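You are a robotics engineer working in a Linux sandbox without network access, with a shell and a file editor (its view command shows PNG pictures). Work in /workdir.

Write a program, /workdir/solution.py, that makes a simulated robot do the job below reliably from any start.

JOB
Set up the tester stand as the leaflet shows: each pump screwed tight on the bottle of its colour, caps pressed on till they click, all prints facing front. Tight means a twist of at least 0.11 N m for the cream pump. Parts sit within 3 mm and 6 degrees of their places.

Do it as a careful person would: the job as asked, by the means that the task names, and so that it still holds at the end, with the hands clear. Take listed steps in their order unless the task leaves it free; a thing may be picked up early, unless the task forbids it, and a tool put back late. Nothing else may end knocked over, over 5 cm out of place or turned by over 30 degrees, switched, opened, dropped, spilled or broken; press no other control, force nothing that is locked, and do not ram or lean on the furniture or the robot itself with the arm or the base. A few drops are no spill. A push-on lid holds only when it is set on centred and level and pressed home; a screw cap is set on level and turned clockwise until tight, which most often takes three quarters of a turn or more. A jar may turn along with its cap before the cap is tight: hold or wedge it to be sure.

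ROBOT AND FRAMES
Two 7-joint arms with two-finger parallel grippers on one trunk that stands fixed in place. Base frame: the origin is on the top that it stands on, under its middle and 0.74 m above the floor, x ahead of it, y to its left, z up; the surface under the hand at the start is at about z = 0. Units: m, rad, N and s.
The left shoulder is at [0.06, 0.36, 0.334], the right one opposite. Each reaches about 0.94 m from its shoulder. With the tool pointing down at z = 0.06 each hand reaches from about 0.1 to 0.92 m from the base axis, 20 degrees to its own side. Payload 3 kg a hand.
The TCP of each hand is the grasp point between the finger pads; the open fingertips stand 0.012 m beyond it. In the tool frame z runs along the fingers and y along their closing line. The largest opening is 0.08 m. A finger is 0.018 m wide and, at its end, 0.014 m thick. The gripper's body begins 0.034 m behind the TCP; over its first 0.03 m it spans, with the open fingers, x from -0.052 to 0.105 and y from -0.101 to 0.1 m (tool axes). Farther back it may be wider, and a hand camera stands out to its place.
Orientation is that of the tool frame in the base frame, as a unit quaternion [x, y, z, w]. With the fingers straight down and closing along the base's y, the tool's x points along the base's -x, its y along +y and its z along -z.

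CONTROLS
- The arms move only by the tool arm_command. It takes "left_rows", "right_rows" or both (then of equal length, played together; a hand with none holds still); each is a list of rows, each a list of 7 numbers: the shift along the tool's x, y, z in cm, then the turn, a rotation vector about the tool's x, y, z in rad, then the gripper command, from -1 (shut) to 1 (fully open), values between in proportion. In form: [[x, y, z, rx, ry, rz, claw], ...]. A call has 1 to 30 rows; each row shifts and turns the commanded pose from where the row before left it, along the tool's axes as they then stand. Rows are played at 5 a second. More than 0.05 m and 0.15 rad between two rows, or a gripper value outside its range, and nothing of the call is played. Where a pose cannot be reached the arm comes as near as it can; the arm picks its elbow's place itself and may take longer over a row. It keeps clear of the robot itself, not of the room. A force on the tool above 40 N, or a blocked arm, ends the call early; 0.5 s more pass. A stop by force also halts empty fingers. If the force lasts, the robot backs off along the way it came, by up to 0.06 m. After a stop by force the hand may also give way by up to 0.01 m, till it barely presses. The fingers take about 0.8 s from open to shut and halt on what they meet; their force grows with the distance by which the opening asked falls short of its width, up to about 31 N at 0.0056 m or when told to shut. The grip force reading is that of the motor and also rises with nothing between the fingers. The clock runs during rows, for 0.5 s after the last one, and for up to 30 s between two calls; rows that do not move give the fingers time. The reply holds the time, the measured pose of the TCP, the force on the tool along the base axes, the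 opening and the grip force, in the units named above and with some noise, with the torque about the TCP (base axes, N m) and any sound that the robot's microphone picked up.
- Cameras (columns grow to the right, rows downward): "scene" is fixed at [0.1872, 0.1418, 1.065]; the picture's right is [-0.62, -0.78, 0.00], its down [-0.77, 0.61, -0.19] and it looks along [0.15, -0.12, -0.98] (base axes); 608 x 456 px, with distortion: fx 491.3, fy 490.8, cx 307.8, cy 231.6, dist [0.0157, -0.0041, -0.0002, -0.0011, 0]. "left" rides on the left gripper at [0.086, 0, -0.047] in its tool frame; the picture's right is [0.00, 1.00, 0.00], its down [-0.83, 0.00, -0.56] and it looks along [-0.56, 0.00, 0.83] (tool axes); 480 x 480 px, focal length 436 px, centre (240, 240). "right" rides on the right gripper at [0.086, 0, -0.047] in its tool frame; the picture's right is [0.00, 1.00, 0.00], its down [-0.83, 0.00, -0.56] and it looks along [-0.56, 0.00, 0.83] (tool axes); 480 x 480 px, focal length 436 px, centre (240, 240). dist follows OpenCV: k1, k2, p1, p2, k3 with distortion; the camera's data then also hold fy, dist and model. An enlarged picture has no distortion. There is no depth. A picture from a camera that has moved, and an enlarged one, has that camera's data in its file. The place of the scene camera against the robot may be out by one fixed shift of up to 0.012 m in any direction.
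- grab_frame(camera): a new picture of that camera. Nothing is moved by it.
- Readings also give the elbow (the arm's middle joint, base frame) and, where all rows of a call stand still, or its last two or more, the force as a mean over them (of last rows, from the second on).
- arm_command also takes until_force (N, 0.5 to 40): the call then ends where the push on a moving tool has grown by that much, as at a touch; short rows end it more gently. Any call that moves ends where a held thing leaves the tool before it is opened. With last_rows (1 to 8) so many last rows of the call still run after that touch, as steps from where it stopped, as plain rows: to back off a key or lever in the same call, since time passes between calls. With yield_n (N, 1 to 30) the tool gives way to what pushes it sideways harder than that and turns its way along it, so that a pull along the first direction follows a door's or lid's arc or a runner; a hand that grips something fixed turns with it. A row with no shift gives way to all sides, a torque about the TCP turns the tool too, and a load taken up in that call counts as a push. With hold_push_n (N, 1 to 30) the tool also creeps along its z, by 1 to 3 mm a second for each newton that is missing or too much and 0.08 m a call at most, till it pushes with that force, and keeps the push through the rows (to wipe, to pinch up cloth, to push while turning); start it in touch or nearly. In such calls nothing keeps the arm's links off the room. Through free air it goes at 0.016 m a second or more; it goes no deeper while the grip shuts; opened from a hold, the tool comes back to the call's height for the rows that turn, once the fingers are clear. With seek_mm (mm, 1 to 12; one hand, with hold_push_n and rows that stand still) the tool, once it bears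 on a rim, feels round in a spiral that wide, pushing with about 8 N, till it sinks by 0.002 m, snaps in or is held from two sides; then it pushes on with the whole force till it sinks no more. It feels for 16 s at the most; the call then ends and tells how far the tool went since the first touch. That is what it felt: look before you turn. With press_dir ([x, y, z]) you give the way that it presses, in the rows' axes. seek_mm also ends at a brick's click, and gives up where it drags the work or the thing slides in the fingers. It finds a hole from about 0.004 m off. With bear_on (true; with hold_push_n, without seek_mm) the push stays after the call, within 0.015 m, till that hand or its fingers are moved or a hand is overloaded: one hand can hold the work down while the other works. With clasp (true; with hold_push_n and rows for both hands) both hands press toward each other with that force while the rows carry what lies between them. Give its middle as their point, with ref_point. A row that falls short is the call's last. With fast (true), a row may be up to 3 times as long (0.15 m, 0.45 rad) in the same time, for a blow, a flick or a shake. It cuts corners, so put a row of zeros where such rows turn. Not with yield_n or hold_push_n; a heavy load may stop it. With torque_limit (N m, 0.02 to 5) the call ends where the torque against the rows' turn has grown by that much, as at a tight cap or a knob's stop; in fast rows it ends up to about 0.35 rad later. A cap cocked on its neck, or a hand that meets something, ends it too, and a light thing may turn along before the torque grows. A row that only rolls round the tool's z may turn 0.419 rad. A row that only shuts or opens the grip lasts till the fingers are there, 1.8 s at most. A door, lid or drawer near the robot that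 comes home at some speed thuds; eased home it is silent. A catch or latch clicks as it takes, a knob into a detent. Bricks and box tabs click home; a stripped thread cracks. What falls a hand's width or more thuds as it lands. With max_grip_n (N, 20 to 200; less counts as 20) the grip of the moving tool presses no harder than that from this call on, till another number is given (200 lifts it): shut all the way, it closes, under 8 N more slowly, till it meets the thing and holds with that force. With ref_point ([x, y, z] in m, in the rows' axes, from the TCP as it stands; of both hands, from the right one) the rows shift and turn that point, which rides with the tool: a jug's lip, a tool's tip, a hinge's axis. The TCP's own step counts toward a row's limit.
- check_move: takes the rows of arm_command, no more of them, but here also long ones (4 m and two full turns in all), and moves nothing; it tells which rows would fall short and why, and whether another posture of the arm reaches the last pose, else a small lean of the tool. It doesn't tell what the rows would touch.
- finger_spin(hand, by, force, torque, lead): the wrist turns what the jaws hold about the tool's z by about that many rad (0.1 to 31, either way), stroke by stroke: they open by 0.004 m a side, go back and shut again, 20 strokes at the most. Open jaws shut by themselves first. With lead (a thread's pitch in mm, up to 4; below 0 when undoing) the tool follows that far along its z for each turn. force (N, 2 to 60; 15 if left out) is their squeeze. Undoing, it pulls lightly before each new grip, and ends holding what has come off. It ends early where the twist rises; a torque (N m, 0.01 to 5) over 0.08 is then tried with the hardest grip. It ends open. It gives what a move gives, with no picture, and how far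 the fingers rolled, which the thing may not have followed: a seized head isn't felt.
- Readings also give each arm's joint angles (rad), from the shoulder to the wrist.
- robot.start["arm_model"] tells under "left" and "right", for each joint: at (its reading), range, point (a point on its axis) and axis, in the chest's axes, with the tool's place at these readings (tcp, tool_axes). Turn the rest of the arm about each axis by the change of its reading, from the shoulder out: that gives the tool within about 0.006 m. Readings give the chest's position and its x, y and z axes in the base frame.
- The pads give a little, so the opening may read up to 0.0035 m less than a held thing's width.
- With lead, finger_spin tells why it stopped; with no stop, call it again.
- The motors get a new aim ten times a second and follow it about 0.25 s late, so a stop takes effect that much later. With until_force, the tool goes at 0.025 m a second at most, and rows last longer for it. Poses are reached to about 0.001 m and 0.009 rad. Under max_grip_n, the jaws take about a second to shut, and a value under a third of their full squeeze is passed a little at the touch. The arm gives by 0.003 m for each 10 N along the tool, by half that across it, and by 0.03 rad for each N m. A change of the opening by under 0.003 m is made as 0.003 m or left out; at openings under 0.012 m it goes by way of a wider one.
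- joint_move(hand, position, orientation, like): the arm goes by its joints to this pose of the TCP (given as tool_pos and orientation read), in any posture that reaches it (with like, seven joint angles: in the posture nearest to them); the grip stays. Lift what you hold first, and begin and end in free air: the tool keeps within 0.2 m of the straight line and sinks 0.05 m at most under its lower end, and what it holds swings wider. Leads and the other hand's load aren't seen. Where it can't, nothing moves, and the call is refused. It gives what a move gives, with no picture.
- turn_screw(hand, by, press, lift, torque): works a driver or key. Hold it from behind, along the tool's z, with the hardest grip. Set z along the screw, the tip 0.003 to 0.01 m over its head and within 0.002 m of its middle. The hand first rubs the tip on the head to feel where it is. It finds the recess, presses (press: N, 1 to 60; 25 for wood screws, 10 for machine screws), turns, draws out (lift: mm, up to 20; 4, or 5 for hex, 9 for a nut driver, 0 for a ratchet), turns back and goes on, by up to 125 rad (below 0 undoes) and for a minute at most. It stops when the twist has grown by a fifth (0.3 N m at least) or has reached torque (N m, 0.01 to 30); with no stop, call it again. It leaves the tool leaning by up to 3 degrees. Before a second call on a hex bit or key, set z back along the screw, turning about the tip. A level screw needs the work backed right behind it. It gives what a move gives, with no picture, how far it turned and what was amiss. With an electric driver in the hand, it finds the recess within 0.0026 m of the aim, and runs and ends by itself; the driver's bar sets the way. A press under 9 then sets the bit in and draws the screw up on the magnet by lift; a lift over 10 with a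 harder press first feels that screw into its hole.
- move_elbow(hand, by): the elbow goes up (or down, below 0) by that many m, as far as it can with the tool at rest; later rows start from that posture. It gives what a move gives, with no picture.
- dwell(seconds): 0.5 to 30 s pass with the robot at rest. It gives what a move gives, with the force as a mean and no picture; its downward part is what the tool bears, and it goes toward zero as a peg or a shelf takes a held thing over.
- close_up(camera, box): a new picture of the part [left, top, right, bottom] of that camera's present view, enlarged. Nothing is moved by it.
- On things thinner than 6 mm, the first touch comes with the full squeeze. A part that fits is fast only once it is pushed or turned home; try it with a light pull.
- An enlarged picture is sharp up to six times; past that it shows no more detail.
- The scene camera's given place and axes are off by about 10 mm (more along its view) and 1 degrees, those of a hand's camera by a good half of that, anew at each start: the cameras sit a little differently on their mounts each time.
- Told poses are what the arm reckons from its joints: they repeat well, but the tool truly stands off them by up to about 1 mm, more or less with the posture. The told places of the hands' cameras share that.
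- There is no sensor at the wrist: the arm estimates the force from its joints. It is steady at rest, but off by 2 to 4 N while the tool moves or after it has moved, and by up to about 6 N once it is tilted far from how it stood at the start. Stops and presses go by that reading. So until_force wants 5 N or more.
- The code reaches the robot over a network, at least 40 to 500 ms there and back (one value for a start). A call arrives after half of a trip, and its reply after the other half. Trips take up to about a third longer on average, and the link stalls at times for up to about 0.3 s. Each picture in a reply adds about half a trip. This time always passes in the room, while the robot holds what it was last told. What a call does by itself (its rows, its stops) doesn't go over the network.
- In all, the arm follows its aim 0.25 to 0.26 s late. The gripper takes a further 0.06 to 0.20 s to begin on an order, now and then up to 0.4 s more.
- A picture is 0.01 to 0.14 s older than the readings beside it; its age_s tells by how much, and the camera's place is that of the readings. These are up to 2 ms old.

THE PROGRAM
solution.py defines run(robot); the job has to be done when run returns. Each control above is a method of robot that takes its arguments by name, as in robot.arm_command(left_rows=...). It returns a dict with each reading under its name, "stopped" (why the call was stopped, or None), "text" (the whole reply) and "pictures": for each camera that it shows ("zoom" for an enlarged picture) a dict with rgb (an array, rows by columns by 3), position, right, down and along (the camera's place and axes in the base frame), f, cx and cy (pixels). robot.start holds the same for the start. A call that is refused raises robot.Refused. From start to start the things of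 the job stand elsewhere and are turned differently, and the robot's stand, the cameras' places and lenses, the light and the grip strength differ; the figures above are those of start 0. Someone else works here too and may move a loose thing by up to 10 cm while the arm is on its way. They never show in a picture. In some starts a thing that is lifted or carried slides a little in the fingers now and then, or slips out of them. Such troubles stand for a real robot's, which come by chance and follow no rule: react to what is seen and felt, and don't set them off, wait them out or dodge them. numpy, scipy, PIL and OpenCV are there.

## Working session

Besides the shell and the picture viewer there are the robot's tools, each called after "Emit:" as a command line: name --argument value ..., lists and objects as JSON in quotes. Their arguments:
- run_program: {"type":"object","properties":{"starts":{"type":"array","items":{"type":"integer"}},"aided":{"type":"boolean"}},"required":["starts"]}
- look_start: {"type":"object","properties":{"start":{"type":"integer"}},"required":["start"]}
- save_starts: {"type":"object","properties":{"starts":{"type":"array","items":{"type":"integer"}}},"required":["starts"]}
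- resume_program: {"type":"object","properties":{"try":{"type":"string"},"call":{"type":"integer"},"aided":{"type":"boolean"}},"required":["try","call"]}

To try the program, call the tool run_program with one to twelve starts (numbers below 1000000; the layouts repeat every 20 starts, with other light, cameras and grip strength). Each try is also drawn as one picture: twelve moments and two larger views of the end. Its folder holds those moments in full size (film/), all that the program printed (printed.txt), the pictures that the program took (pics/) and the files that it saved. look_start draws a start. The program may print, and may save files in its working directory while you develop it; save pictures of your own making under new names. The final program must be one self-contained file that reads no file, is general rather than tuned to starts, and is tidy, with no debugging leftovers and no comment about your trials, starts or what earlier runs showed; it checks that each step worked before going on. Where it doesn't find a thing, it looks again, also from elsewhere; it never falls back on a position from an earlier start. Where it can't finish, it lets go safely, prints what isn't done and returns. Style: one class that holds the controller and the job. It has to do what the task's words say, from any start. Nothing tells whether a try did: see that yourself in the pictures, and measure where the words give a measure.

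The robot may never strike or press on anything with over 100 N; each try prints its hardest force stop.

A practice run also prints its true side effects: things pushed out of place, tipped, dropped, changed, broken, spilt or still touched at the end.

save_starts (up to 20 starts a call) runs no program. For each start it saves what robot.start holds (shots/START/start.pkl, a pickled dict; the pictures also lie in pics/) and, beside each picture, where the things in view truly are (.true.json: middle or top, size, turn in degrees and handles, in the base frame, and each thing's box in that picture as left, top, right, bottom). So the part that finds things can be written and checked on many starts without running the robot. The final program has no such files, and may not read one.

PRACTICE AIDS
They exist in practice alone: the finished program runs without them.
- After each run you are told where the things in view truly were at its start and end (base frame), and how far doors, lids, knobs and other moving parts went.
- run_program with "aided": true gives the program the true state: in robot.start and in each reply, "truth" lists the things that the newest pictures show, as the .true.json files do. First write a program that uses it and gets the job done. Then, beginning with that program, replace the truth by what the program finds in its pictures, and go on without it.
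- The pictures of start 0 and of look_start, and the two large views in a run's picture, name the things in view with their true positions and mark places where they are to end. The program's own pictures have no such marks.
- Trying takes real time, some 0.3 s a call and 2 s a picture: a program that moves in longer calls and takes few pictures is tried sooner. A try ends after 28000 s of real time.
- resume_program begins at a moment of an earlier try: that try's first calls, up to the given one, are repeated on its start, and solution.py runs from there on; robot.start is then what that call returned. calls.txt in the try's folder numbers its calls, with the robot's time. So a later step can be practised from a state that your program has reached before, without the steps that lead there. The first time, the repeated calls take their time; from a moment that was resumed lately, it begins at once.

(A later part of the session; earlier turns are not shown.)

```bash
cd /workdir && cat src/30_vision.py
```

```text
    # Pictures

    def view_of(self, picture, camera):
        """A picture with its camera's data, in colours relative to the table's."""
        rgb = cv2.GaussianBlur(np.asarray(picture["rgb"], np.float32), (0, 0), 0.6)
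        told = shift(*picture["position"])
        told[:3, :3] = Rotation.from_matrix(
            np.array([picture["right"], picture["down"], picture["along"]]).T).as_matrix()
        return Record(camera=camera, told=told, error=np.eye(4), raw=rgb, masks={},
                      balls=POLE - [0, 0, 0, 0.012],
                      focal=np.array([picture["f"], picture.get("fy", picture["f"])]),
                      centre=np.array([picture["cx"], picture["cy"]]) - 0.5,
                      lens=np.array(picture.get("dist", np.zeros(5)), float),
                      size=np.array(rgb.shape[1::-1]))

    def snapshot(self, camera):
        """A new picture, with balls round the robot as it then stood."""
        view = self.view_of(self.call("grab_frame", camera=camera)["pictures"][camera], camera)
        for arm in self.arms.values():
            centres, radii = self.arm_balls(arm, self.posture(arm), self.hand_balls(self.width(arm)))
            radii += np.where(np.arange(len(radii)) < len(arm.radii), -0.012, 0.0025)
            view.balls = np.vstack([view.balls, np.column_stack([centres, radii])])
        return view

    def robot_depths(self, view):
        """How far off the robot itself stands in each pixel."""
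        if "robot" not in view.masks:
            view.masks["robot"] = np.full(view.size[::-1], 9, np.float32)
            pixels, depths = self.project(view, view.balls[:, :3])
            for index in np.argsort(-depths):
                radius, depth = view.balls[index, 3], depths[index]
                if depth > radius + 0.01:
                    cv2.circle(view.masks["robot"], tuple(map(int, pixels[index])),
                               int(radius * view.focal[0] / depth), float(depth), -1)
        return view.masks["robot"]

    def eye(self, view):
        return view.told @ self.mount[view.camera] @ view.error

    def project(self, view, points):
        """Pixels and depths of points of the base frame."""
        eye = self.eye(view)
        seen = (points - eye[:3, 3]) @ eye[:3, :3]
        flat = seen[..., :2] / np.maximum(seen[..., 2:], 0.01)
        square = np.minimum((flat ** 2).sum(-1, keepdims=True), 1.0)
        flat = flat * (1 + square * (view.lens[0] + square * view.lens[1]))
        return flat * view.focal + view.centre, seen[..., 2]

    def point_at(self, view, pixels, height):
        """Where the rays through these pixels meet a level plane."""
        eye = self.eye(view)
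        flat = (np.asarray(pixels, float) - view.centre) / view.focal
        flat = flat / (1 + view.lens[0] * (flat ** 2).sum(-1, keepdims=True))
        rays = np.concatenate([flat, np.ones_like(flat[..., :1])], -1) @ eye[:3, :3].T
        return eye[:3, 3] + rays * (height - eye[2, 3]) / np.minimum(rays[..., 2:], -0.05)

    @staticmethod
    def sample(image, pixels):
        if not len(pixels):
            return np.zeros(pixels.shape[:-1] + image.shape[2:])
        places = pixels.reshape(len(pixels), -1, 2).astype(np.float32)
        values = cv2.remap(image, places, None, cv2.INTER_LINEAR, borderMode=cv2.BORDER_REPLICATE)
        return values.reshape(pixels.shape[:-1] + image.shape[2:])

    @staticmethod
    def chroma(rgb):
        """Redness, yellowness and brightness."""
        red, green, blue = np.moveaxis(rgb, -1, 0)
        total = red + green + blue
        scale = 1.5 / (total + 0.2)
        return (red - green) * scale, ((red + green) / 2 - blue) * 1.15 * scale, total / 3

    def balance(self, views):
        """Learns the colour that the table has in a camera: the commonest warm one."""
        rgb = np.concatenate([view.raw[::4, ::4].reshape(-1, 3) for view in views])
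        red, yellow, bright = self.chroma(rgb / 150)
        warm = (bright > 0.45) & (bright < 1.55) & (yellow > 0.05)
        counts, reds, yellows = np.histogram2d(
            red[warm], yellow[warm], [np.arange(-0.1, 0.2, 0.004), np.arange(0, 0.32, 0.004)])
        counts = cv2.GaussianBlur(counts, (0, 0), 2)
        peaks = np.argwhere((counts == cv2.dilate(counts, np.ones((7, 7))))
                            & (counts > 0.3 * counts.max()))
        row, column = peaks[peaks[:, 1].argmax()]
        table = warm & (np.hypot(red - reds[row] - 0.002, yellow - yellows[column] - 0.002) < 0.02)
        self.table_colour[views[0].camera] = np.median(rgb[table], 0)
        for view in views:
            view.masks = {}

    def mask(self, view, colour):
        """How much each pixel has this colour, from 0 to 1."""
        if "chroma" not in view.masks:
            view.image = view.raw / self.table_colour[view.camera].astype(np.float32)
            view.masks["chroma"] = self.chroma(cv2.GaussianBlur(view.image, (0, 0), 0.8))
        if colour not in view.masks:
            red, yellow, bright = view.masks["chroma"]
            warmth, across = 0.55 * red + 0.83 * yellow, red - 0.68 * yellow
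            tests = {
                "green": lambda: ramp(-red, 0.05, 0.14) * ramp(yellow, -0.08, -0.03),
                "pink": lambda: ramp(across, 0.05, 0.14) * ramp(red, 0.04, 0.1),
                "orange": lambda: ramp(warmth, 0.22, 0.34) * ramp(red, 0.11, 0.17),
                "yellow": lambda: ramp(-across, 0.045, 0.085) * ramp(red, -0.05, -0.02),
                "wood": lambda: (ramp(warmth, 0.08, 0.16) * ramp(-warmth, -0.42, -0.34)
                                 * ramp(-abs(across), -0.07, -0.04)),
                "teal": lambda: (ramp(-red, 0.045, 0.075) * ramp(-yellow, 0.06, 0.1)
                                 * ramp(bright, 0.4, 0.5)),
                "white": lambda: (ramp(-yellow, 0.02, 0.05) * ramp(-abs(red + 0.015), -0.05, -0.035)
                                  * ramp(bright, 0.4, 0.55)),
                "slate": lambda: np.maximum(ramp(-yellow, 0.04, 0.08) * ramp(-bright, -1.1, -0.9),
                                            ramp(-bright, -0.2, -0.12)),
            }
            view.masks[colour] = tests[colour]().astype(np.float32)
        return view.masks[colour]

    # Fitting models to pictures

    @staticmethod
    def behind(eye, points, boxes, grow):
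        """Which points have one of the boxes between them and the eye."""
        way = eye - points
        way = np.where(abs(way) < 1e-9, 1e-9, way)[:, None]
        near = (boxes[:, 0] - grow - points[:, None]) / way
        far = (boxes[:, 1] + grow - points[:, None]) / way
        enter, leave = np.minimum(near, far).max(-1), np.maximum(near, far).min(-1)
        return ((enter < leave) & (leave > 0) & (enter < 1)).any(1)

    def visible(self, view, points, thing):
        """Which points lie in the picture, not hidden by the robot or by other things."""
        pixels, depth = self.project(view, points)
        shown = (depth > 0.03) & ((pixels > 4) & (pixels < view.size - 5)).all(1)
        column, row = np.clip(pixels, 0, view.size - 1).astype(int).T
        shown &= self.robot_depths(view)[row, column] > depth - 0.012
        eye = self.eye(view)[:3, 3]
        for other in self.things.values():
            if other is not thing and other.pose is not None and shown.any():
                local = apply(inverse(other.pose), np.vstack([eye, points]))
                lifted = local[1:] + unit(local[0] - local[1:]) * 0.004
                shown &= ~self.behind(local[0], lifted, other.shape.boxes, 0.0007)
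        return shown

    def outline(self, view, thing, pose, coloured=False):
        """Visible points on the outline of a thing or of its coloured part, with outward
        normals in the picture."""
        points, normals, polygons = [], [], []
        for hull in thing.shape.patches if coloured else thing.shape.hulls:
            pixels, depth = self.project(view, apply(pose, hull))
            if depth.min() < 0.015:
                return np.zeros((0, 3)), np.zeros((0, 2))
            ring = cv2.convexHull(pixels.astype(np.float32), returnPoints=False)[:, 0]
            ring = np.append(ring, ring[0])
            sides = np.diff(pixels[ring], axis=0)
            outward = unit(sides[:, ::-1] * [1, -1])
            arc = np.append(0, np.cumsum(length(sides) + 1e-6))
            step = max(3.0, thing.shape.size / 50 * view.focal[0] / depth.mean())
            where = np.interp(np.arange(step / 2, arc[-1], step), arc, np.arange(len(arc)))
            side = where.astype(int)
            points.append(hull[ring[side]] + (where - side)[:, None]
                          * (hull[ring[side + 1]] - hull[ring[side]]))
            normals.append(outward[side])
            polygons.append((outward, (outward * pixels[ring[:-1]]).sum(1)))
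        owner = np.repeat(np.arange(len(points)), [len(part) for part in points])
        points, normals = np.concatenate(points), np.concatenate(normals)
        eye = apply(inverse(pose), self.eye(view)[None, :3, 3])[0]
        keep = ~self.behind(eye, points, thing.shape.shades, 0.0)
        points = apply(pose, points)
        pixels = self.project(view, points)[0] + normals
        for index, (outward, offset) in enumerate(polygons):
            keep &= (owner == index) | ((pixels @ outward.T - offset).max(1) > 1)
        keep &= self.visible(view, points, thing)
        return points[keep], normals[keep]

    def inner_lines(self, view, thing, pose):
        """Visible points on the lines within a thing's outline, with their normals."""
        points, ways, facing = np.moveaxis(thing.shape.lines, 1, 0)
        eye = apply(inverse(pose), self.eye(view)[None, :3, 3])[0]
        keep = (unit(eye - points) * facing).sum(1) > 0.2
        keep &= ~self.behind(eye, points, thing.shape.boxes, -0.0003)
        ahead, points = apply(pose, points + ways * MM), apply(pose, points)
        keep &= self.visible(view, points, thing)
        along = self.project(view, ahead[keep])[0] - self.project(view, points[keep])[0]
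        return points[keep], unit(along[:, ::-1] * [1, -1])

    def profiles(self, image, pixels, normals, steps):
        """The picture across each edge, averaged a little along it."""
        along = normals[:, None, None, ::-1] * [1, -1] * np.array([-2, 0, 2])[:, None]
        across = normals[:, None, None] * steps[:, None, None]
        return self.sample(image, pixels[:, None, None] + across + along).mean(2)

    def colour_steps(self, mask, pixels, normals, reach):
        """How far outward the colour ends at each point, and how clearly."""
        width = int(np.clip(reach / 3, 2, 6))
        steps = np.arange(-int(reach) - width, int(reach) + width) + 0.5
        total = np.cumsum(np.pad(self.profiles(mask, pixels, normals, steps), ((0, 0), (1, 0))), 1)
        drop = (2 * total[:, width:-width] - total[:, :-2 * width] - total[:, 2 * width:]) / width
        offsets = np.arange(-int(reach), int(reach) + 1)
        best = (drop * np.exp(-0.3 * (offsets / reach) ** 2)).argmax(1)
        return offsets[best], ramp(drop[np.arange(len(best)), best], 0.2, 0.6)

    def sharp_edges(self, image, pixels, normals, reach):
        """The nearest edge at each point to a fraction of a pixel, and how clear it is."""
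        steps = np.arange(-reach - 1, reach + 1.1, 0.5)
        profile = self.profiles(image, pixels, normals, steps)
        slope = length(profile[:, 2:] - profile[:, :-2])
        before, peak, after = slope[:, :-2], slope[:, 1:-1], slope[:, 2:]
        steps = steps[2:-2]
        worth = np.sqrt(peak) * (peak >= before) * (peak >= after) * np.exp(-0.5 * (steps / reach) ** 2)
        best = np.arange(len(worth)), worth.argmax(1)
        bend = np.minimum(before[best] - 2 * peak[best] + after[best], -1e-9)
        offsets = steps[best[1]] + np.clip(0.25 * (before[best] - after[best]) / bend, -0.25, 0.25)
        return offsets, ramp(peak[best], 0.008, 0.03) * (worth[best] > 0)

    def edge_errors(self, view, thing, pose, reach):
        """Model points, how they move the picture's edges, and how far off they are (m).
        A reach above 0 looks that far for the end of the thing's colour, one below 0 for a
        sharp edge; 0 takes the sharp edges close by, with those inside the outline."""
        points, normals = self.outline(view, thing, pose, reach > 0)
        mask = self.mask(view, thing.colour)
        if not reach:
            points, normals = map(np.concatenate, zip((points, normals),
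                                                      self.inner_lines(view, thing, pose)))
        if len(points) < 6:
            return None
        pixels, depth = self.project(view, points)
        pixel = depth / view.focal[0]
        if reach > 0:
            offsets, clear = self.colour_steps(mask, pixels, normals, max(3, reach / pixel.mean()))
            spread = np.maximum(pixel, reach / 3)
        else:
            offsets, clear = self.sharp_edges(view.image, pixels, normals,
                                              np.clip(round((-reach or 0.0008) / pixel.mean()), 2, 8))
            spread = np.hypot(0.4 * pixel, 0.00015)
        inward = -(normals * (pixels - view.centre) / view.focal).sum(1)
        return points, np.column_stack([normals, inward]), offsets * pixel, spread, clear

    def fit(self, thing, views, pose, freedom, reaches, origin=None, calibrate=False):
        """Moves a pose till the model lies on the pictures' edges. freedom tells how far it
        may shift and turn (m, rad): about its middle, or in the frame origin. With
        calibrate, the camera's place on its mount and the arm's error in each picture are
        fitted as well."""
        axes = np.eye(3) if origin is None else origin[:3, :3]
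        if calibrate:
            freedom = np.concatenate([freedom, MOUNT_ERROR, *[ARM_ERROR] * len(views)])
        stiffness, moved = 1 / np.square(freedom), np.zeros(len(freedom))
        for reach in reaches:
            pivot = apply(pose, thing.shape.middle[None])[0] if origin is None else origin[:3, 3]
            rows = []
            for view in views:
                found = self.edge_errors(view, thing, pose, reach)
                if found is None:
                    continue
                points, push, error, spread, clear = found
                eye = self.eye(view)
                way, seen = push @ eye[:3, :3].T, (points - eye[:3, 3]) @ eye[:3, :3]
                slopes = [way @ axes, np.cross(points - pivot, way) @ axes]
                if calibrate:
                    own = -np.column_stack([push, np.cross(seen, push)])
                    slopes += [own] + [own * (other is view) for other in views]
                rows.append(np.column_stack([error, spread, clear * min(1, 60 / len(points)), *slopes]))
            if not rows:
                break
            rows = np.concatenate(rows)
            (error, spread, clear), slopes = rows[:, :3].T, rows[:, 3:]
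            step = np.zeros(len(freedom))
            for looseness in (4, 2, 1.5, 1.5, 1.5):
                weight = clear / (spread ** 2 + ((error - slopes @ step) / looseness) ** 2)
                step = np.linalg.solve((slopes.T * weight) @ slopes + np.diag(stiffness),
                                       (slopes.T * weight) @ error - stiffness * moved)
            moved += step
            pose = frame(pivot + axes @ step[:3], axes @ step[3:6]) @ shift(*-pivot) @ pose
            if calibrate:
                mount, *errors = (frame(*part) for part in step[6:].reshape(-1, 2, 3))
                self.mount[views[0].camera] = self.mount[views[0].camera] @ mount
                for view, error in zip(views, errors):
                    view.error = view.error @ error
        return pose

    def support(self, thing, views, pose, slack=0.002):
        """The share of the outline where the thing's colour ends, and how many points show.
        The card has no one colour, so any sharp edge counts for it."""
        total = count = 0
        for view in views:
            points, normals = self.outline(view, thing, pose, thing.kind != "card")
            if len(points):
                pixels, depth = self.project(view, points)
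                step = normals * np.maximum(2.0, slack * view.focal[0] / depth)[:, None]
                mask = self.mask(view, thing.colour)
                if thing.kind == "card":
                    offsets, clear = self.sharp_edges(view.image, pixels, normals, 4)
                    total += (clear * (abs(offsets) < 1.5)).sum()
                else:
                    inside = np.maximum(self.sample(mask, pixels - step), self.sample(mask, pixels - 2 * step))
                    total += (inside - self.sample(mask, pixels + step)).sum()
                count += len(points)
        return total / max(count, 1), count

    # Finding things

    def blobs(self, thing, view, height):
        """Places on the table where a patch of the thing's colour and size shows."""
        mask = ((self.mask(view, thing.colour) > 0.5) & (self.robot_depths(view) > 5)).astype(np.uint8)
        for other in self.things.values():
            for hull in other.shape.hulls if other is not thing and other.pose is not None else ():
                pixels, depth = self.project(view, apply(other.pose, hull))
                if depth.min() > 0.03:
                    cv2.fillConvexPoly(mask, cv2.convexHull(pixels.astype(np.int32)), 0)
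        mask = cv2.morphologyEx(mask, cv2.MORPH_OPEN, np.ones((3, 3), np.uint8))
        mask = cv2.morphologyEx(mask, cv2.MORPH_CLOSE, np.ones((7, 7), np.uint8))
        _, _, stats, centres = cv2.connectedComponentsWithStats(mask)
        places = self.point_at(view, centres[1:], height)
        depths = self.project(view, places)[1]
        share = stats[1:, cv2.CC_STAT_AREA] * (depths / view.focal[0]) ** 2 / thing.shape.area
        keep = (share > 0.2) & (share < 3) & (length(places[:, :2]) < 1.1)
        keep &= self.visible(view, places, thing) & (self.room_gaps(places, 0.0, [thing]) > 0.002)
        return [(min(part, 1 / part), view, place) for part, place in zip(share[keep], places[keep])]

    def guesses(self, thing, views):
        """Poses that a thing may have, the likelier ones first."""
        holder, places = HOLDERS.get(thing.kind, (None, ()))
        if holder and self.things[holder].pose is not None:
            yield from (self.things[holder].pose @ place for place in places)
        for rest in thing.shape.rests:
            middle = apply(rest, thing.shape.middle[None])[0]
            found = [blob for view in views for blob in self.blobs(thing, view, middle[2])]
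            for _, view, place in sorted(found, key=lambda blob: -blob[0])[:10]:
                reach = thing.shape.size / 8
                yaws = np.linspace(0, 2 * np.pi, thing.shape.turns, endpoint=False)
                poses = [self.fit(thing, [view], shift(*place) @ spin(z=yaw) @ shift(*-middle) @ rest,
                                  LOOSE, (reach, reach / 2, reach / 3)) for yaw in yaws]
                yield max(poses, key=lambda pose: self.credit(thing, [view], pose, reach / 4))

    def credit(self, thing, views, pose, slack=0.002):
        """The support of a pose, less where little of it shows."""
        share, count = self.support(thing, views, pose, slack)
        return share * count / (count + 10)

    def refined(self, thing, views, pose):
        reaches = (-0.003, -0.002, 0, 0) if thing.kind == "card" else (0.008, 0.005, 0.003, -0.002, 0, 0)
        return self.fit(thing, views, pose, NEAR, reaches)

    def locate(self, thing, views):
        """Looks for a thing all over some pictures; tells whether it was found."""
        best, found, thing.pose, thing.front = 0.42, None, None, 0.0
        for pose in self.guesses(thing, views):
            pose = self.refined(thing, views, pose)
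            credit = self.credit(thing, views, pose)
            if credit > best:
                best, found = credit, pose
            if credit > 0.7:
                break
        thing.pose = found
        return found is not None

    def confirm(self, thing, views):
        """Refines a thing's pose where it was last seen; tells whether it is still there."""
        pose = self.refined(thing, views, thing.pose)
        there = self.credit(thing, views, pose) > 0.4
        if there:
            thing.pose = pose
        return there

    def read_print(self, thing, views):
        """Turns a thing's pose so that its print lies on the model's front."""
        if thing.kind in PRINTS:
            other_way = thing.pose @ spin(z=np.pi)
            thing.front += sum(self.print_shows(thing, view, thing.pose)
                               - self.print_shows(thing, view, other_way) for view in views)
            if thing.front < 0:
                thing.pose, thing.front = other_way, -thing.front

    def print_shows(self, thing, view, pose):
        """Up to 1 where the model's front shows a print, down to -1 where it shows plain."""
        points = apply(pose, PRINTS[thing.kind][:, :3])
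        way = self.eye(view)[:3, 3] - points.mean(0)
        facing = unit(way) @ -pose[:3, 1]
        shown = self.visible(view, points, thing)
        if facing < 0.2 or shown.mean() < 0.5:
            return 0.0
        mask, pixels = self.mask(view, thing.colour), self.project(view, points[shown])[0]
        low, middle, high = np.percentile(self.sample(view.image, pixels), (8, 50, 92), axis=0)
        printed = {"bottle": ramp(middle.min() / middle.max(), 0.65, 0.85),
                   "block": ramp((high - low)[1] / high[1], 0.12, 0.3),
                   "card": ramp(self.sample(mask, pixels).mean(), 0.1, 0.4)}[thing.kind]
        return (2 * printed - 1) * shown.mean() * ramp(facing * 0.3 / length(way), 0.12, 0.6)

    # Looking about

    def viewpoint(self, arms, target, distance, headings=None, leans=(0, 20, 34), thing=None):
        """The easiest arm and posture from which a camera sees a point, or None. The camera
        looks toward a heading (rad), leaning from straight down (degrees)."""
        headings = np.arange(0, 360, 30) * DEGREE if headings is None else headings
        choices = []
        for heading, lean in product(headings, np.array(leans) * DEGREE):
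            eye = target - distance * np.array([np.sin(lean) * np.cos(heading),
                                                np.sin(lean) * np.sin(heading), -np.cos(lean)])
            pose = shift(*eye) @ pointing(heading, lean - CAMERA_PITCH) @ shift(*-CAMERA_PLACE)
            sight = np.linspace(target + 0.05 * unit(eye - target), eye, 14)
            hidden = (self.room_gaps(sight, 0.0, [thing]) < 0.012).any()
            for arm in arms:
                carried = self.carried_by(arm)
                other = self.other(arm)
                if self.hand_gaps(pose[None], carried).min() > 0.02:
                    found = self.best_posture(arm, [pose], carried,
                                              partner=None if other.load else self.parking(other))
                    if found:
                        choices.append((found[0] + 3 * hidden + 0.6 * (arm is not self.active), arm, found[1]))
        return min(choices, key=lambda choice: choice[0])[1:] if choices else None

    def look_at(self, target, distance, arms=None, **options):
        """A list with a picture of a point from a hand's camera; empty if none can see it."""
        for _ in range(2):
            found = self.viewpoint(arms or self.arms.values(), target, distance, **options)
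            if found:
                with suppress(NoWay):
                    self.take_turn(*found)
                    return [self.snapshot(found[0].hand)]
        return []

    def find_stand(self):
        """Finds the stand in the scene camera, and from it the wall, shelf and leaflet."""
        for reach in (None, 0.36, 0.28):
            for arm in self.arms.values() if reach else ():
                pose = self.tool(arm)
                pose[:3, 3] = arm.base + unit((pose[:3, 3] - arm.base) * [1, 1, 0]) * reach + 0.38 * UP
                self.glide(arm, pose)
            for camera in ("scene", *HANDS) if reach else ("scene",):
                views = [self.snapshot(camera)]
                self.balance(views)
                if self.locate(self.stand, views):
                    return self.furnish()
        raise Setback("the stand was not found")

    def furnish(self):
        if self.stand.pose[:2, 1] @ self.stand.pose[:2, 3] < 0:
            self.stand.pose = self.stand.pose @ spin(z=np.pi)
        self.things["shelf"].pose = self.stand.pose
        self.things["leaflet"].pose = self.stand.pose @ frame((0, 0.228, 0.14), (-29 * DEGREE, 0, 0))

    def calibrate(self, arm):
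        """Learns how a hand's camera sits on its mount, from views of the stand."""
        middle = self.stand.pose[:3, 3]
        outward = np.arctan2(*(middle - arm.base)[1::-1])
        views = []
        for heading, leans, distance, ahead, aside in (
                (-100, (10, 25), 0.38, 0, 0.08), (-35, (35, 25), 0.45, 0, -0.1), (0, (-5, 5), 0.33, -0.05, 0),
                (0, (20, 10), 0.5, 0.1, 0), (35, (35, 25), 0.38, 0, 0.08), (100, (10, 25), 0.38, 0, -0.08)):
            heading = outward + heading * DEGREE
            target = middle + (spin(z=heading) @ shift(ahead, aside))[:3, 3]
            views += self.look_at(target, distance, [arm], leans=leans, thing=self.stand,
                                  headings=heading + np.array([-15, 0, 15]) * DEGREE)
        if len(views) < 3:
            raise Setback(f"the {arm.hand} camera cannot be brought over the stand")
        self.balance(views)
        pose = self.stand.pose
        for reaches in ((0.04, 0.03, 0.02, 0.012, 0.008, 0.005, 0.003), (-0.004, -0.003, -0.002, -0.002, 0, 0, 0, 0)):
            pose = self.fit(self.stand, views, pose, (0.03, 0.03, 1e-6, 1e-6, 1e-6, 0.1), reaches,
                            calibrate=True)
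            self.balance(views)
        if self.credit(self.stand, views, pose) < 0.5:
            raise Setback(f"the {arm.hand} camera does not see the stand where it should")
        self.stand.pose = pose
        self.furnish()
        return views

    def missing(self):
        return [thing for thing in self.things.values() if thing.colour and thing.pose is None]

    def take_stock(self, views):
        """Looks for the missing things, and measures them once all that hides them is known."""
        for thing in [thing for thing in self.missing() if self.locate(thing, views)]:
            self.confirm(thing, views)
            self.read_print(thing, views)

    def survey(self, views=()):
        """Looks over the table, and again from elsewhere while something is missing."""
        views = list(views)
        spots = [(-0.22, 0.08), (-0.46, 0.06), (-0.42, -0.16), (-0.15, -0.2),
                 (0.12, -0.22), (0.4, -0.18), (0.32, 0.08)]
        wider = [(0.55, 0.05), (0.2, 0.15), (0, -0.3), (-0.1, 0.1), (-0.3, -0.05), (-0.6, -0.1), (-0.6, 0.2)]
        for leans, spots in (((0, 15), spots), ((25, 35), wider), ((35, 45), spots)):
            for x, y in spots:
                views += self.look_at((self.stand.pose @ shift(x, y))[:3, 3], 0.44, leans=leans)
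            self.take_stock(views)
            if not self.missing():
                return
```

```bash
cd /workdir && cat src/40_job.py; cat dev.py; cat r_survey.py
```

```text
    # Taking and setting down

    def middle(self, thing):
        return apply(thing.pose, thing.shape.middle[None])[0]

    def search(self, thing, views=()):
        """Finds a thing that is not where it was last seen: near there, or anywhere."""
        group = [thing]
        if thing.kind in HOLDERS:
            holder = self.things[HOLDERS[thing.kind][0]]
            group = [holder] + [other for other in self.things.values()
                                if other.kind == thing.kind and not other.placed]
        views, last = list(views), self.middle(thing) * [1, 1, 0]
        for member in group:
            member.pose = None
        for leans in ((0, 15), (30, 40)):
            views += self.look_at(last, 0.42, leans=leans)
            self.take_stock(views)
            if thing.pose is not None:
                return
        self.survey()
        if thing.pose is None:
            raise Setback(f"the {thing.name} was not found")

    def inspect(self, thing):
        """Looks at a thing's faces till it is clear which of them bears the print."""
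        if thing.pose is None:
            self.survey()
        if thing.pose is None:
            raise Setback(f"the {thing.name} was not found")
        for sides in ((-90, 90), (-120, -60, 60, 120), (-90,), (90,), (-130, -50, 50, 130)):
            if thing.kind not in PRINTS or thing.front > 0.8:
                return
            target = apply(thing.pose, PRINTS[thing.kind][:, :3]).mean(0)
            views = self.look_at(target, 0.2 + thing.shape.size / 2, leans=(50, 35), thing=thing,
                                 headings=yaw_of(thing.pose) + np.array(sides) * DEGREE)
            if views and self.confirm(thing, views):
                self.read_print(thing, views)
            elif views:
                self.search(thing, views)
        if thing.front < 0.2:
            raise Setback(f"the print of the {thing.name} cannot be seen")

    @staticmethod
    def grip_width(thing, grasp):
        return HANDLING[thing.kind].widths[abs(grasp[:2, 1]).argmax()]

    def access(self, arm, thing, pose, grasp, spare, skip=(), skews=(0,), slanted=False):
        """The best way for an arm to bring a grasp down on a thing in this pose, with the
        fingers so much wider than it; None if there is none. It comes straight down, or
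        slanted along the fingers. With skews, closing the fingers may turn the thing."""
        kind, other = HANDLING[thing.kind], self.other(arm)
        opening = self.grip_width(thing, grasp) + 2 * spare if len(skews) == 1 else OPEN
        hand, loaded = self.hand_balls(opening), self.hand_balls(opening, thing, grasp)
        pivot, ways = shift(grasp[0, 3]), []
        bottom = pose[2, 3] + thing.shape.boxes[:, 0, 2].min()
        for tier, top in enumerate((max(HIGH - bottom, kind.clear + 0.03), HIGH + 0.035 - bottom, kind.clear)):
            for yaw, slant in product(range(0, 360, 15) if thing.shape.round else skews, {False, slanted}):
                turn = pivot @ spin(z=yaw * DEGREE) @ inverse(pivot)
                tool = pose @ turn @ grasp
                rise = tool[:3, 2] / min(tool[2, 2], -0.5) if slant else UP
                line = np.array([shift(*rise * z) @ tool for z in np.linspace(top, 0, 17)])
                gap = self.hand_gaps(line, hand, [thing, *skip]).min()
                if min(gap, self.hand_gaps(line[-1:], HAND).min()) < 0.001:
                    continue
                if slanted and self.room_gaps(apply(line, loaded[len(hand):, :3]), loaded[len(hand):, 3],
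                                              [thing]).min() < -0.002:
                    continue
                found = self.best_posture(arm, line[::4], loaded, [thing],
                                          None if other.load else self.parking(other))
                if found:
                    cost = found[0] + 250 * max(0.012 - gap, 0) + tier / 2 + slant
                    ways.append(Record(cost=cost + abs(yaw) / 15 * (not thing.shape.round), posture=found[1],
                                       turn=turn, rise=rise, top=top, opening=opening))
            if ways:
                return min(ways, key=lambda way: way.cost)
        return None

    def way_in(self, arm, thing, grasp, seat, base):
        spare = 0.003 if thing.kind == "block" else 0.005
        return self.access(arm, thing, seat, grasp, spare, [] if base is self.stand else [base])

    def plan(self, thing, onward, skews=(0,)):
        """The arm, the grasp and the way down to a thing. onward gives the way to its next
        place for an arm and a grasp."""
        kind, plans = HANDLING[thing.kind], []
        holders = [self.things[HOLDERS[thing.kind][0]]] if thing.kind in HOLDERS else []
        for lean in kind.pitches:
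            for arm, (x, height, yaw), pitch in product(self.arms.values(), kind.grips, {lean, -lean}):
                corner = 9 * np.sin(lean * DEGREE) + 12 * (np.cos(lean * DEGREE) - 1)
                grasp = shift(x * MM, 0, (height + corner) * MM) @ pointing(yaw * DEGREE, pitch * DEGREE)
                take = (self.access(arm, thing, thing.pose, grasp, 0.011, holders, skews, not holders)
                        or self.access(arm, thing, thing.pose, grasp, 0.004, holders, skews, not holders))
                give = take and onward(arm, grasp)
                if give:
                    cost = take.cost + give.cost + lean / 12 + abs(x) / 40 + 0.6 * (arm is not self.active)
                    plans.append((cost, arm, grasp, take))
            if plans and min(plan[0] for plan in plans) < 5 + lean / 8:
                break
        if not plans:
            raise NoWay(f"no arm can take the {thing.name} to its place")
        return min(plans, key=lambda plan: plan[0])[1:]

    def take(self, thing, onward, skews=(0,)):
        """Picks a thing up; gives the arm that holds it."""
        for _ in range(4):
            self.inspect(thing)
            arm, grasp, way = self.plan(thing, onward, skews)
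            self.take_turn(arm, way.posture)
            self.set_fingers(arm, way.opening)
            top, views = self.tool(arm), []
            near = min(thing.shape.boxes[:, 1, 2].max() - grasp[2, 3] + 0.025, way.top)
            for height in (way.top, near):
                if views:
                    self.glide(arm, shift(*way.rise * height) @ thing.pose @ way.turn @ grasp)
                views.append(self.snapshot(arm.hand))
                if not (self.confirm(thing, views[-1:]) and self.confirm(thing, views)):
                    self.glide(arm, top)
                    self.search(thing, views[-1:])
                    break
            else:
                self.settle(arm, shift(*way.rise * near) @ thing.pose @ way.turn @ grasp)
                self.grip(arm, thing, thing.pose @ way.turn, grasp)
                self.lift(arm, way)
                return arm
        raise Setback(f"the {thing.name} does not stay where it was seen")

    def grip(self, arm, thing, pose, grasp):
        """Goes down round a thing and closes the fingers on it."""
        if self.glide(arm, pose @ grasp, 0.005, touch=7):
            raise Setback(f"the fingers met something on their way to the {thing.name}")
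        self.settle(arm, pose @ grasp)
        self.set_fingers(arm, 0.0)
        if not -0.0037 < self.width(arm) - self.grip_width(thing, grasp) < 0.002:
            raise Setback(f"the fingers did not close on the {thing.name}")
        off = inverse(self.tool(arm)) @ pose @ grasp
        arm.load, arm.grasp, thing.placed = thing, grasp @ shift(-off[0, 3], 0, -off[2, 3]), False
        arm.held_width = self.width(arm)

    def lift(self, arm, way):
        """Lifts the held part, a little aside if something hangs close over it."""
        start = self.tool(arm)
        load = self.carried_by(arm)[len(self.hand_balls(OPEN)):]
        line = np.array([shift(*way.rise * z) @ start for z in np.linspace(0.03, way.top, 12)])
        asides = [np.eye(4)] + [shift(*point) for point in circle(5, 0, 12)]
        spared = [thing for thing in self.things.values() if thing.kind != "shelf"]
        gaps = [self.room_gaps(apply(aside @ line, load[:, :3]), load[:, 3], spared, within=0.002).min()
                for aside in asides]
        aside = asides[np.argmax(gaps)]
        self.glide(arm, aside @ line[0], 0.008)
        self.glide(arm, aside @ line[-1])
        self.measure_load(arm)

    def measure_load(self, arm, views=None):
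        """Measures how a part lies in the fingers, since it may have slid."""
        thing = arm.load
        if self.width(arm) < arm.held_width - 0.002 - 0.1 * arm.held_width:
            arm.load = None
            raise Setback(f"the {thing.name} slipped out of the fingers")
        if thing.kind == "card" and not views:
            return
        views, tool = views or [self.snapshot(arm.hand)], self.tool(arm)
        starts = [(0, 0, 0)] + list(product((0, -0.006, 0.006), (0, 0.008), (0, -0.12, 0.12)))[1:]
        fits = []
        for x, z, turn in starts:
            pose = tool @ frame((x, 0, z), (0, turn, 0)) @ inverse(arm.grasp)
            pose = self.fit(thing, views, pose, IN_HAND, (0.006, 0.004, 0.002, -0.002, -0.001, 0, 0), tool)
            fits.append((self.credit(thing, views, pose, 0.001), pose))
            if fits[0][0] > 0.6:
                break
        credit, pose = max(fits, key=lambda fit: fit[0])
        if credit < 0.3:
            raise Setback(f"the {thing.name} cannot be made out in the fingers")
        thing.pose, arm.grasp = pose, inverse(pose) @ tool

    def watch(self, arm, seat):
        """Pictures of a held part over its seat. The card stands edge-on to the camera of its
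        own hand, so the other hand looks at it."""
        if arm.load.kind != "card":
            return [self.snapshot(arm.hand)]
        other = self.other(arm)
        if self.active is other:
            return [self.snapshot(other.hand)]
        return self.look_at((seat @ shift(z=0.1))[:3, 3], 0.36, [other], leans=(50, 65, 35), thing=arm.load,
                            headings=yaw_of(seat) + np.array([90, 70, 110, 50, 130]) * DEGREE)

    def aim(self, base, views, seat):
        """A seat, corrected by where the thing that bears it shows in these pictures."""
        freedom = (0.0015, 0.0015, 1e-6, 1e-6, 1e-6, 0.005 if base is self.stand else 0.03)
        pose = self.fit(base, views, base.pose, freedom, (-0.002, -0.0015, 0, 0))
        return shift(*(pose @ inverse(base.pose) @ seat)[:3, 3] - seat[:3, 3]) @ seat

    def set_in(self, arm, seat, base):
        """Carries the held part over its seat and lowers it till it rests there."""
        thing, kind = arm.load, HANDLING[arm.load.kind]
        way = self.way_in(arm, thing, arm.grasp, seat, base)
        if not way:
            raise NoWay(f"the {thing.name} cannot be set in as it lies in the fingers")
        self.take_turn(arm, way.posture)
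        target = seat @ way.turn
        for height in (way.top, *kind.stages):
            for _ in range(3):
                self.glide(arm, shift(z=height) @ target @ arm.grasp, 0.012)
                before, views = arm.grasp, self.watch(arm, seat)
                self.measure_load(arm, views)
                target = self.aim(base, views, seat @ way.turn)
                if length((before - arm.grasp)[:3, 3]) < 0.001 and length(turn_of(inverse(before) @ arm.grasp)) < 0.02:
                    break
        self.settle(arm, shift(z=height) @ target @ arm.grasp, inverse(arm.grasp)[:3, 3])
        goal = shift(z=kind.rests_at - 0.004 if kind.rests_at else 0.0003) @ target @ arm.grasp
        self.glide(arm, goal, 0.002, touch=6)
        above = thing.pose[2, 3] - seat[2, 3] - kind.rests_at
        if above > 0.0025:
            raise Setback(f"the {thing.name} stopped {above / MM:.0f} mm short of its seat")
        return way

    def let_go(self, arm, way):
        """Opens the fingers and rises; gives pictures of the part from close by and from above."""
        self.set_fingers(arm, way.opening)
        arm.load, views = None, []
        self.play(arm, [np.zeros(6)] * 2)
        for height in (0.04, way.top - 0.04):
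            self.rise(arm, height)
            views.append(self.snapshot(arm.hand))
        return views

    def sits(self, thing, views, seat):
        """Measures a part that was set in; tells whether it is in its seat."""
        pose = self.fit(thing, views, seat, (0.003, 0.003, 0.003, 0.03, 0.03, 0.05),
                        (0.004, 0.003, 0.002, -0.002, -0.001, 0, 0)[3 * (thing.kind == "card"):])
        off = apply(inverse(seat) @ pose, thing.shape.middle[None])[0] - thing.shape.middle
        turn = turn_of(inverse(seat) @ pose)[:2 if thing.shape.round else 3]
        thing.pose = pose
        return self.credit(thing, views, pose) > 0.35 and length(off) < 0.0026 and length(turn) < 5 * DEGREE

    def onward(self, thing, seat, base):
        return lambda arm, grasp: self.way_in(arm, thing, grasp, seat, base)

    @contextmanager
    def imagining(self, poses):
        """Lets the planner see things, given by name, in other poses."""
        before = {name: self.things[name].pose for name in poses}
        try:
            for name, pose in poses.items():
                self.things[name].pose = pose
            yield
        finally:
            for name, pose in before.items():
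                self.things[name].pose = pose

    def can_plan(self, thing, onward, poses):
        with self.imagining(poses), suppress(NoWay):
            return bool(self.plan(thing, onward))
        return False

    def free_spots(self, thing):
        """Poses on the table before the stand with room round them, the roomiest first."""
        poses = np.array([self.stand.pose @ frame((x, y, 0), (0, 0, yaw * DEGREE)) for x, y, yaw in product(
            np.arange(-0.45, 0.46, 0.075), np.arange(-0.27, 0.1, 0.06), (0, 45, 90, 135))])
        corners = apply(poses, np.array(list(product(*thing.shape.boxes[0].T))))
        room = self.room_gaps(corners, 0.0, [thing], within=0.09).min(1)
        for base in (np.zeros(3), *(arm.base for arm in self.arms.values())):
            room = np.minimum(room, length(poses[:, :3, 3] - base) - 0.2)
        order = np.argsort(0.03 * length(poses[:, :3, 3] - self.stand.pose[:3, 3]) - room)
        return poses[order[room[order] > 0.03]][:40]

    def relocate(self, thing, onward, later):
        """Moves a thing that cannot go straight to its seat to a spot from which it can,
        once the things in later stand as given there."""
        spots = list(islice((spot for spot in self.free_spots(thing)
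                             if self.can_plan(thing, onward, {**later, thing.name: spot})), 5))

        def way_down(arm, grasp):
            for spot in spots:
                way = self.access(arm, thing, spot, grasp, 0.008)
                if way:
                    return Record(spot=spot, **vars(way))
            return None

        arm = self.holder_of(thing) or self.take(thing, way_down, (0, -30, 30, -50, 50))
        way = way_down(arm, arm.grasp)
        if not way:
            raise NoWay(f"there is no room to set the {thing.name} down")
        self.take_turn(arm, way.posture)
        self.measure_load(arm)
        self.glide(arm, shift(z=0.02) @ way.spot @ way.turn @ arm.grasp)
        self.glide(arm, shift(z=-0.002) @ way.spot @ way.turn @ arm.grasp, 0.003, touch=6)
        views = self.let_go(arm, way)
        thing.pose = way.spot
        if not self.confirm(thing, views):
            self.search(thing, views)

    # The steps of the leaflet

    def holder_of(self, thing):
        return next((arm for arm in self.arms.values() if arm.load is thing), None)

    def install(self, thing, seat, base, entry=np.eye(4)):
        """Brings a part to its seat and sees that it sits there."""
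        arm = self.holder_of(thing) or self.take(thing, self.onward(thing, seat @ entry, base))
        way = self.set_in(arm, seat @ entry, base)
        if thing.kind == "cap":
            self.press_home(arm)
        views = self.let_go(arm, way)
        if thing.kind == "card":
            views = [self.snapshot(self.other(arm).hand)]
        if thing.kind == "pump":
            seat = seat @ shift(z=HANDLING["pump"].rests_at)
        if not self.sits(thing, views, seat):
            raise Setback(f"the {thing.name} does not sit in its place")
        thing.pose, thing.placed = seat @ spin(z=0), True

    def press_home(self, arm):
        """Presses the held cap down, a little at a time, till it clicks."""
        down = np.append(-UP @ self.tool(arm)[:3, :3], np.zeros(3))
        push = lambda: self.readings[f"{arm.hand}_contact_force"][2]
        for _ in range(14):
            clicked = self.play(arm, [down * 0.001]).get("heard")
            if clicked or push() > 33:
                break
        self.play(arm, [down * -0.0003 * max(push() - 4, 0)])
        if not clicked:
            raise Setback("a cap did not click")

    def plan_strokes(self, pump, seat):
        """The arm, its posture over a pump, and the arc through which the hand can turn there."""
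        grip, step = seat @ shift(z=HANDLING["pump"].grips[0][1] * MM), 10 * DEGREE
        bottle, hand = self.things[f"{pump.colour} bottle"], self.hand_balls(0.044)
        poses = np.array([shift(*grip[:3, 3]) @ pointing(-index * step) for index in range(36)])
        gaps = np.min([self.hand_gaps(shift(z=z) @ poses, hand, [pump, bottle]).min(1)
                       for z in (0, 0.03, 0.06)], 0)
        plans = []
        for arm, first in product(self.arms.values(), range(0, 36, 2)):
            free = np.cumprod(np.roll(gaps, -first) > 0.004).sum()
            arc, sense = min(STROKE, (free - 2) * step), -np.sign(arm.base[1])

            def lack(postures):
                end = postures[:, 6] + sense * arc
                return 20 * np.maximum(np.maximum(arm.limits[6, 0] - end, end - arm.limits[6, 1]) + 0.45, 0)

            line = [shift(z=z) @ poses[first] for z in (0.08, 0.04, 0)]
            found = arc > 0.3 and self.best_posture(arm, line, hand, [], self.parking(self.other(arm)), lack)
            if found:
                plans.append((found[0] + 8 / arc + 0.6 * (arm is not self.active), arm, found[1], line[-1], arc))
        if not plans:
            raise Setback(f"no hand can turn the {pump.name}")
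        return min(plans, key=lambda plan: plan[0])[1:]

    def tighten(self, pump, seat):
        """Screws a pump down stroke by stroke, till the twist rises."""
        arm, posture, lowest, arc = self.plan_strokes(pump, seat)
        self.take_turn(arm, posture)
        self.set_fingers(arm, 0.044)
        views = [self.snapshot(arm.hand)]
        seat = self.aim(pump, views, pump.pose) @ inverse(pump.pose) @ seat
        lowest[:2, 3] = seat[:2, 3]
        above = pump.pose[2, 3] - seat[2, 3]
        if self.glide(arm, shift(z=above) @ lowest, 0.005, touch=7):
            raise Setback(f"the fingers met something on their way to the {pump.name}")
        for _ in range(int(24 / arc)):
            self.settle(arm, shift(z=max(above, arc / 2 / np.pi * PITCH_OF_THREAD * MM)) @ lowest)
            reply = self.call("finger_spin", hand=arm.hand, by=arc, force=20, torque=TWIST, lead=PITCH_OF_THREAD)
            above -= reply["fingers rolled"] / 2 / np.pi * PITCH_OF_THREAD * MM
            tight = "torque" in (reply["stopped"] or "")
            self.set_fingers(arm, 0.044)
            if tight:
                break
            back = turn_of(inverse(self.tool(arm)) @ lowest)[2]
            self.play(arm, [np.array([0, 0, 0, 0, 0, back / 7])] * 7)
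        views = self.let_go(arm, Record(opening=0.044, top=0.08))
        if not (self.sits(pump, views, seat) and tight):
            raise Setback(f"the {pump.name} is not screwed down")
        pump.pose = seat

    def steps(self):
        """The leaflet's steps as (what it does, how)."""
        things, stand = self.things, self.stand
        seats = {colour: stand.pose @ shift(x, 0, 0.012) for colour, x in zip(COLOURS, (-0.085, 0, 0.085))}
        for colour, seat in seats.items():
            yield f"the {colour} bottle in its socket", (self.install, things[f"{colour} bottle"], seat, stand)
        for colour, seat in seats.items():
            pump, neck = things[f"{colour} pump"], seat @ shift(z=0.082)
            yield f"the {colour} pump on its bottle", (self.install, pump, neck, things[f"{colour} bottle"])
            yield f"the {colour} pump screwed tight", (self.tighten, pump, neck)
        for number, (colour, seat) in enumerate(seats.items(), 1):
            yield f"a cap on the {colour} pump", (self.install, things[f"cap {number}"], seat @ shift(z=0.098),
                                                  things[f"{colour} pump"])
        yield "the price block in its slot", (self.install, things["block"], stand.pose @ shift(0, -0.054, 0.012),
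                                              stand, BLOCK_LEAN)
        yield "the card in its slot", (self.install, things["card"], stand.pose @ shift(0, 0.06, 0.012), stand)

    def prepare(self):
        self.find_stand()
        self.survey([view for arm in self.arms.values() for view in self.calibrate(arm)])
        self.floor = 0.0


import pickle, time, traceback, sys
np.set_printoptions(precision=4, suppress=True, linewidth=170)
TRUE_NAME = {"bottle": "hand cream bottle", "pump": "cream pump", "cap": "dust cap", "block": "price block",
             "card": "poster card", "rack": "pump rack", "rest": "card rest"}
TRUE_MID = {"bottle": .0475, "pump": -.01, "cap": .0145, "block": .013, "card": .09, "rack": .037, "rest": .016}
class Dev(TesterStandJob):
    def __init__(self, robot):
        super().__init__(robot); self.log = []; self.n = 0; self.truth = []; self.t0 = time.time(); self.cpu = time.process_time()
    def say(self, *a):
        print(f"[{self.n} {self.readings['time']:.0f}s]", *a)
    def call(self, control, **k):
        try:
            return super().call(control, **k)
        except self.robot.Refused as e:
            self.say("REFUSED", control, str(e)[:200]); raise
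    def heard_reply(self, control, k, reply):
        self.n += 1; self.reply = reply
        if reply.get("stopped") and not ("until_force" in k and "as much as was asked" in reply["stopped"]):
            self.say("STOP", control, reply["stopped"][:130])
        if reply.get("heard"): self.say("heard", reply["heard"])
        if control == "grab_frame": self.truth = reply.get("truth") or []
    def snapshot(self, camera):
        v = super().snapshot(camera); pic = self.reply["pictures"][camera]
        self.log.append(dict(n=self.n, cam=camera, by=sys._getframe(1).f_code.co_name + "<" + sys._getframe(2).f_code.co_name,
            pic={**pic, "rgb": cv2.imencode(".png", np.asarray(pic["rgb"]))[1].tobytes()}, truth=self.truth,
            readings={k: x for k, x in self.readings.items() if k not in ("pictures", "text", "truth", "arm_model")}, state=self.state()))
        v.truth = self.truth
        return v
    def state(self):
        return dict(mount=dict(self.mount), table=dict(self.table_colour),
                    things={k: (t.pose, t.placed, t.front) for k, t in self.things.items()},
                    arms={h: (a.load and a.load.name, a.grasp, a.opening) for h, a in self.arms.items()})
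    def err(self, thing, truth=None):
        c = [t for t in (self.truth if truth is None else truth) if t["name"] == TRUE_NAME.get(thing.kind)]
        if not c or thing.pose is None: return ""
        mid = (thing.pose @ shift(z=TRUE_MID[thing.kind]))[:3, 3]
        t = min(c, key=lambda t: length(mid - t["centre"]))
        dy = (yaw_of(thing.pose) / DEGREE - t["yaw"] + 180) % 360 - 180
        return f"err {np.round((mid - t['centre']) / MM, 1)}" + (f" yaw {dy:.1f}" if thing.kind in ("bottle", "block", "card", "rack", "rest") else "") + f" tilt {tilt_of(thing.pose) / DEGREE:.1f}/{t['tilt']}"
    def save(self):
        pickle.dump(dict(log=self.log, end=self.state(), start={k: v for k, v in self.robot.start.items() if k != "pictures"} | {"pictures": {"scene": {"position": self.robot.start["pictures"]["scene"]["position"]}}}), open("log.pkl", "wb"))
        self.say(f"real {time.time() - self.t0:.0f}s cpu {time.process_time() - self.cpu:.0f}s pictures {len(self.log)}")
class Spy:
    def __init__(self, robot): self.r = robot; self.start = robot.start; self.Refused = robot.Refused; self.job = None
    def __getattr__(self, name):
        def f(**k):
            reply = getattr(self.r, name)(**k); self.job.heard_reply(name, k, reply); return reply
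        return f
def make(robot, cls=Dev):
    spy = Spy(robot); spy.job = cls(spy); return spy.job
def run(robot):
    j = make(robot)
    try:
        j.find_stand()
        views = []
        for arm in j.arms.values():
            views += j.calibrate(arm)
            j.say(arm.hand, j.stand.pose[:3, 3], round(yaw_of(j.stand.pose) / DEGREE, 2))
        j.take_stock(views); j.say("missing", len(j.missing()))
        j.survey(j.missing())
        j.say("missing", [t.name for t in j.missing()])
    except Setback as e:
        j.say("SETBACK", e)
    finally:
        j.save()
```

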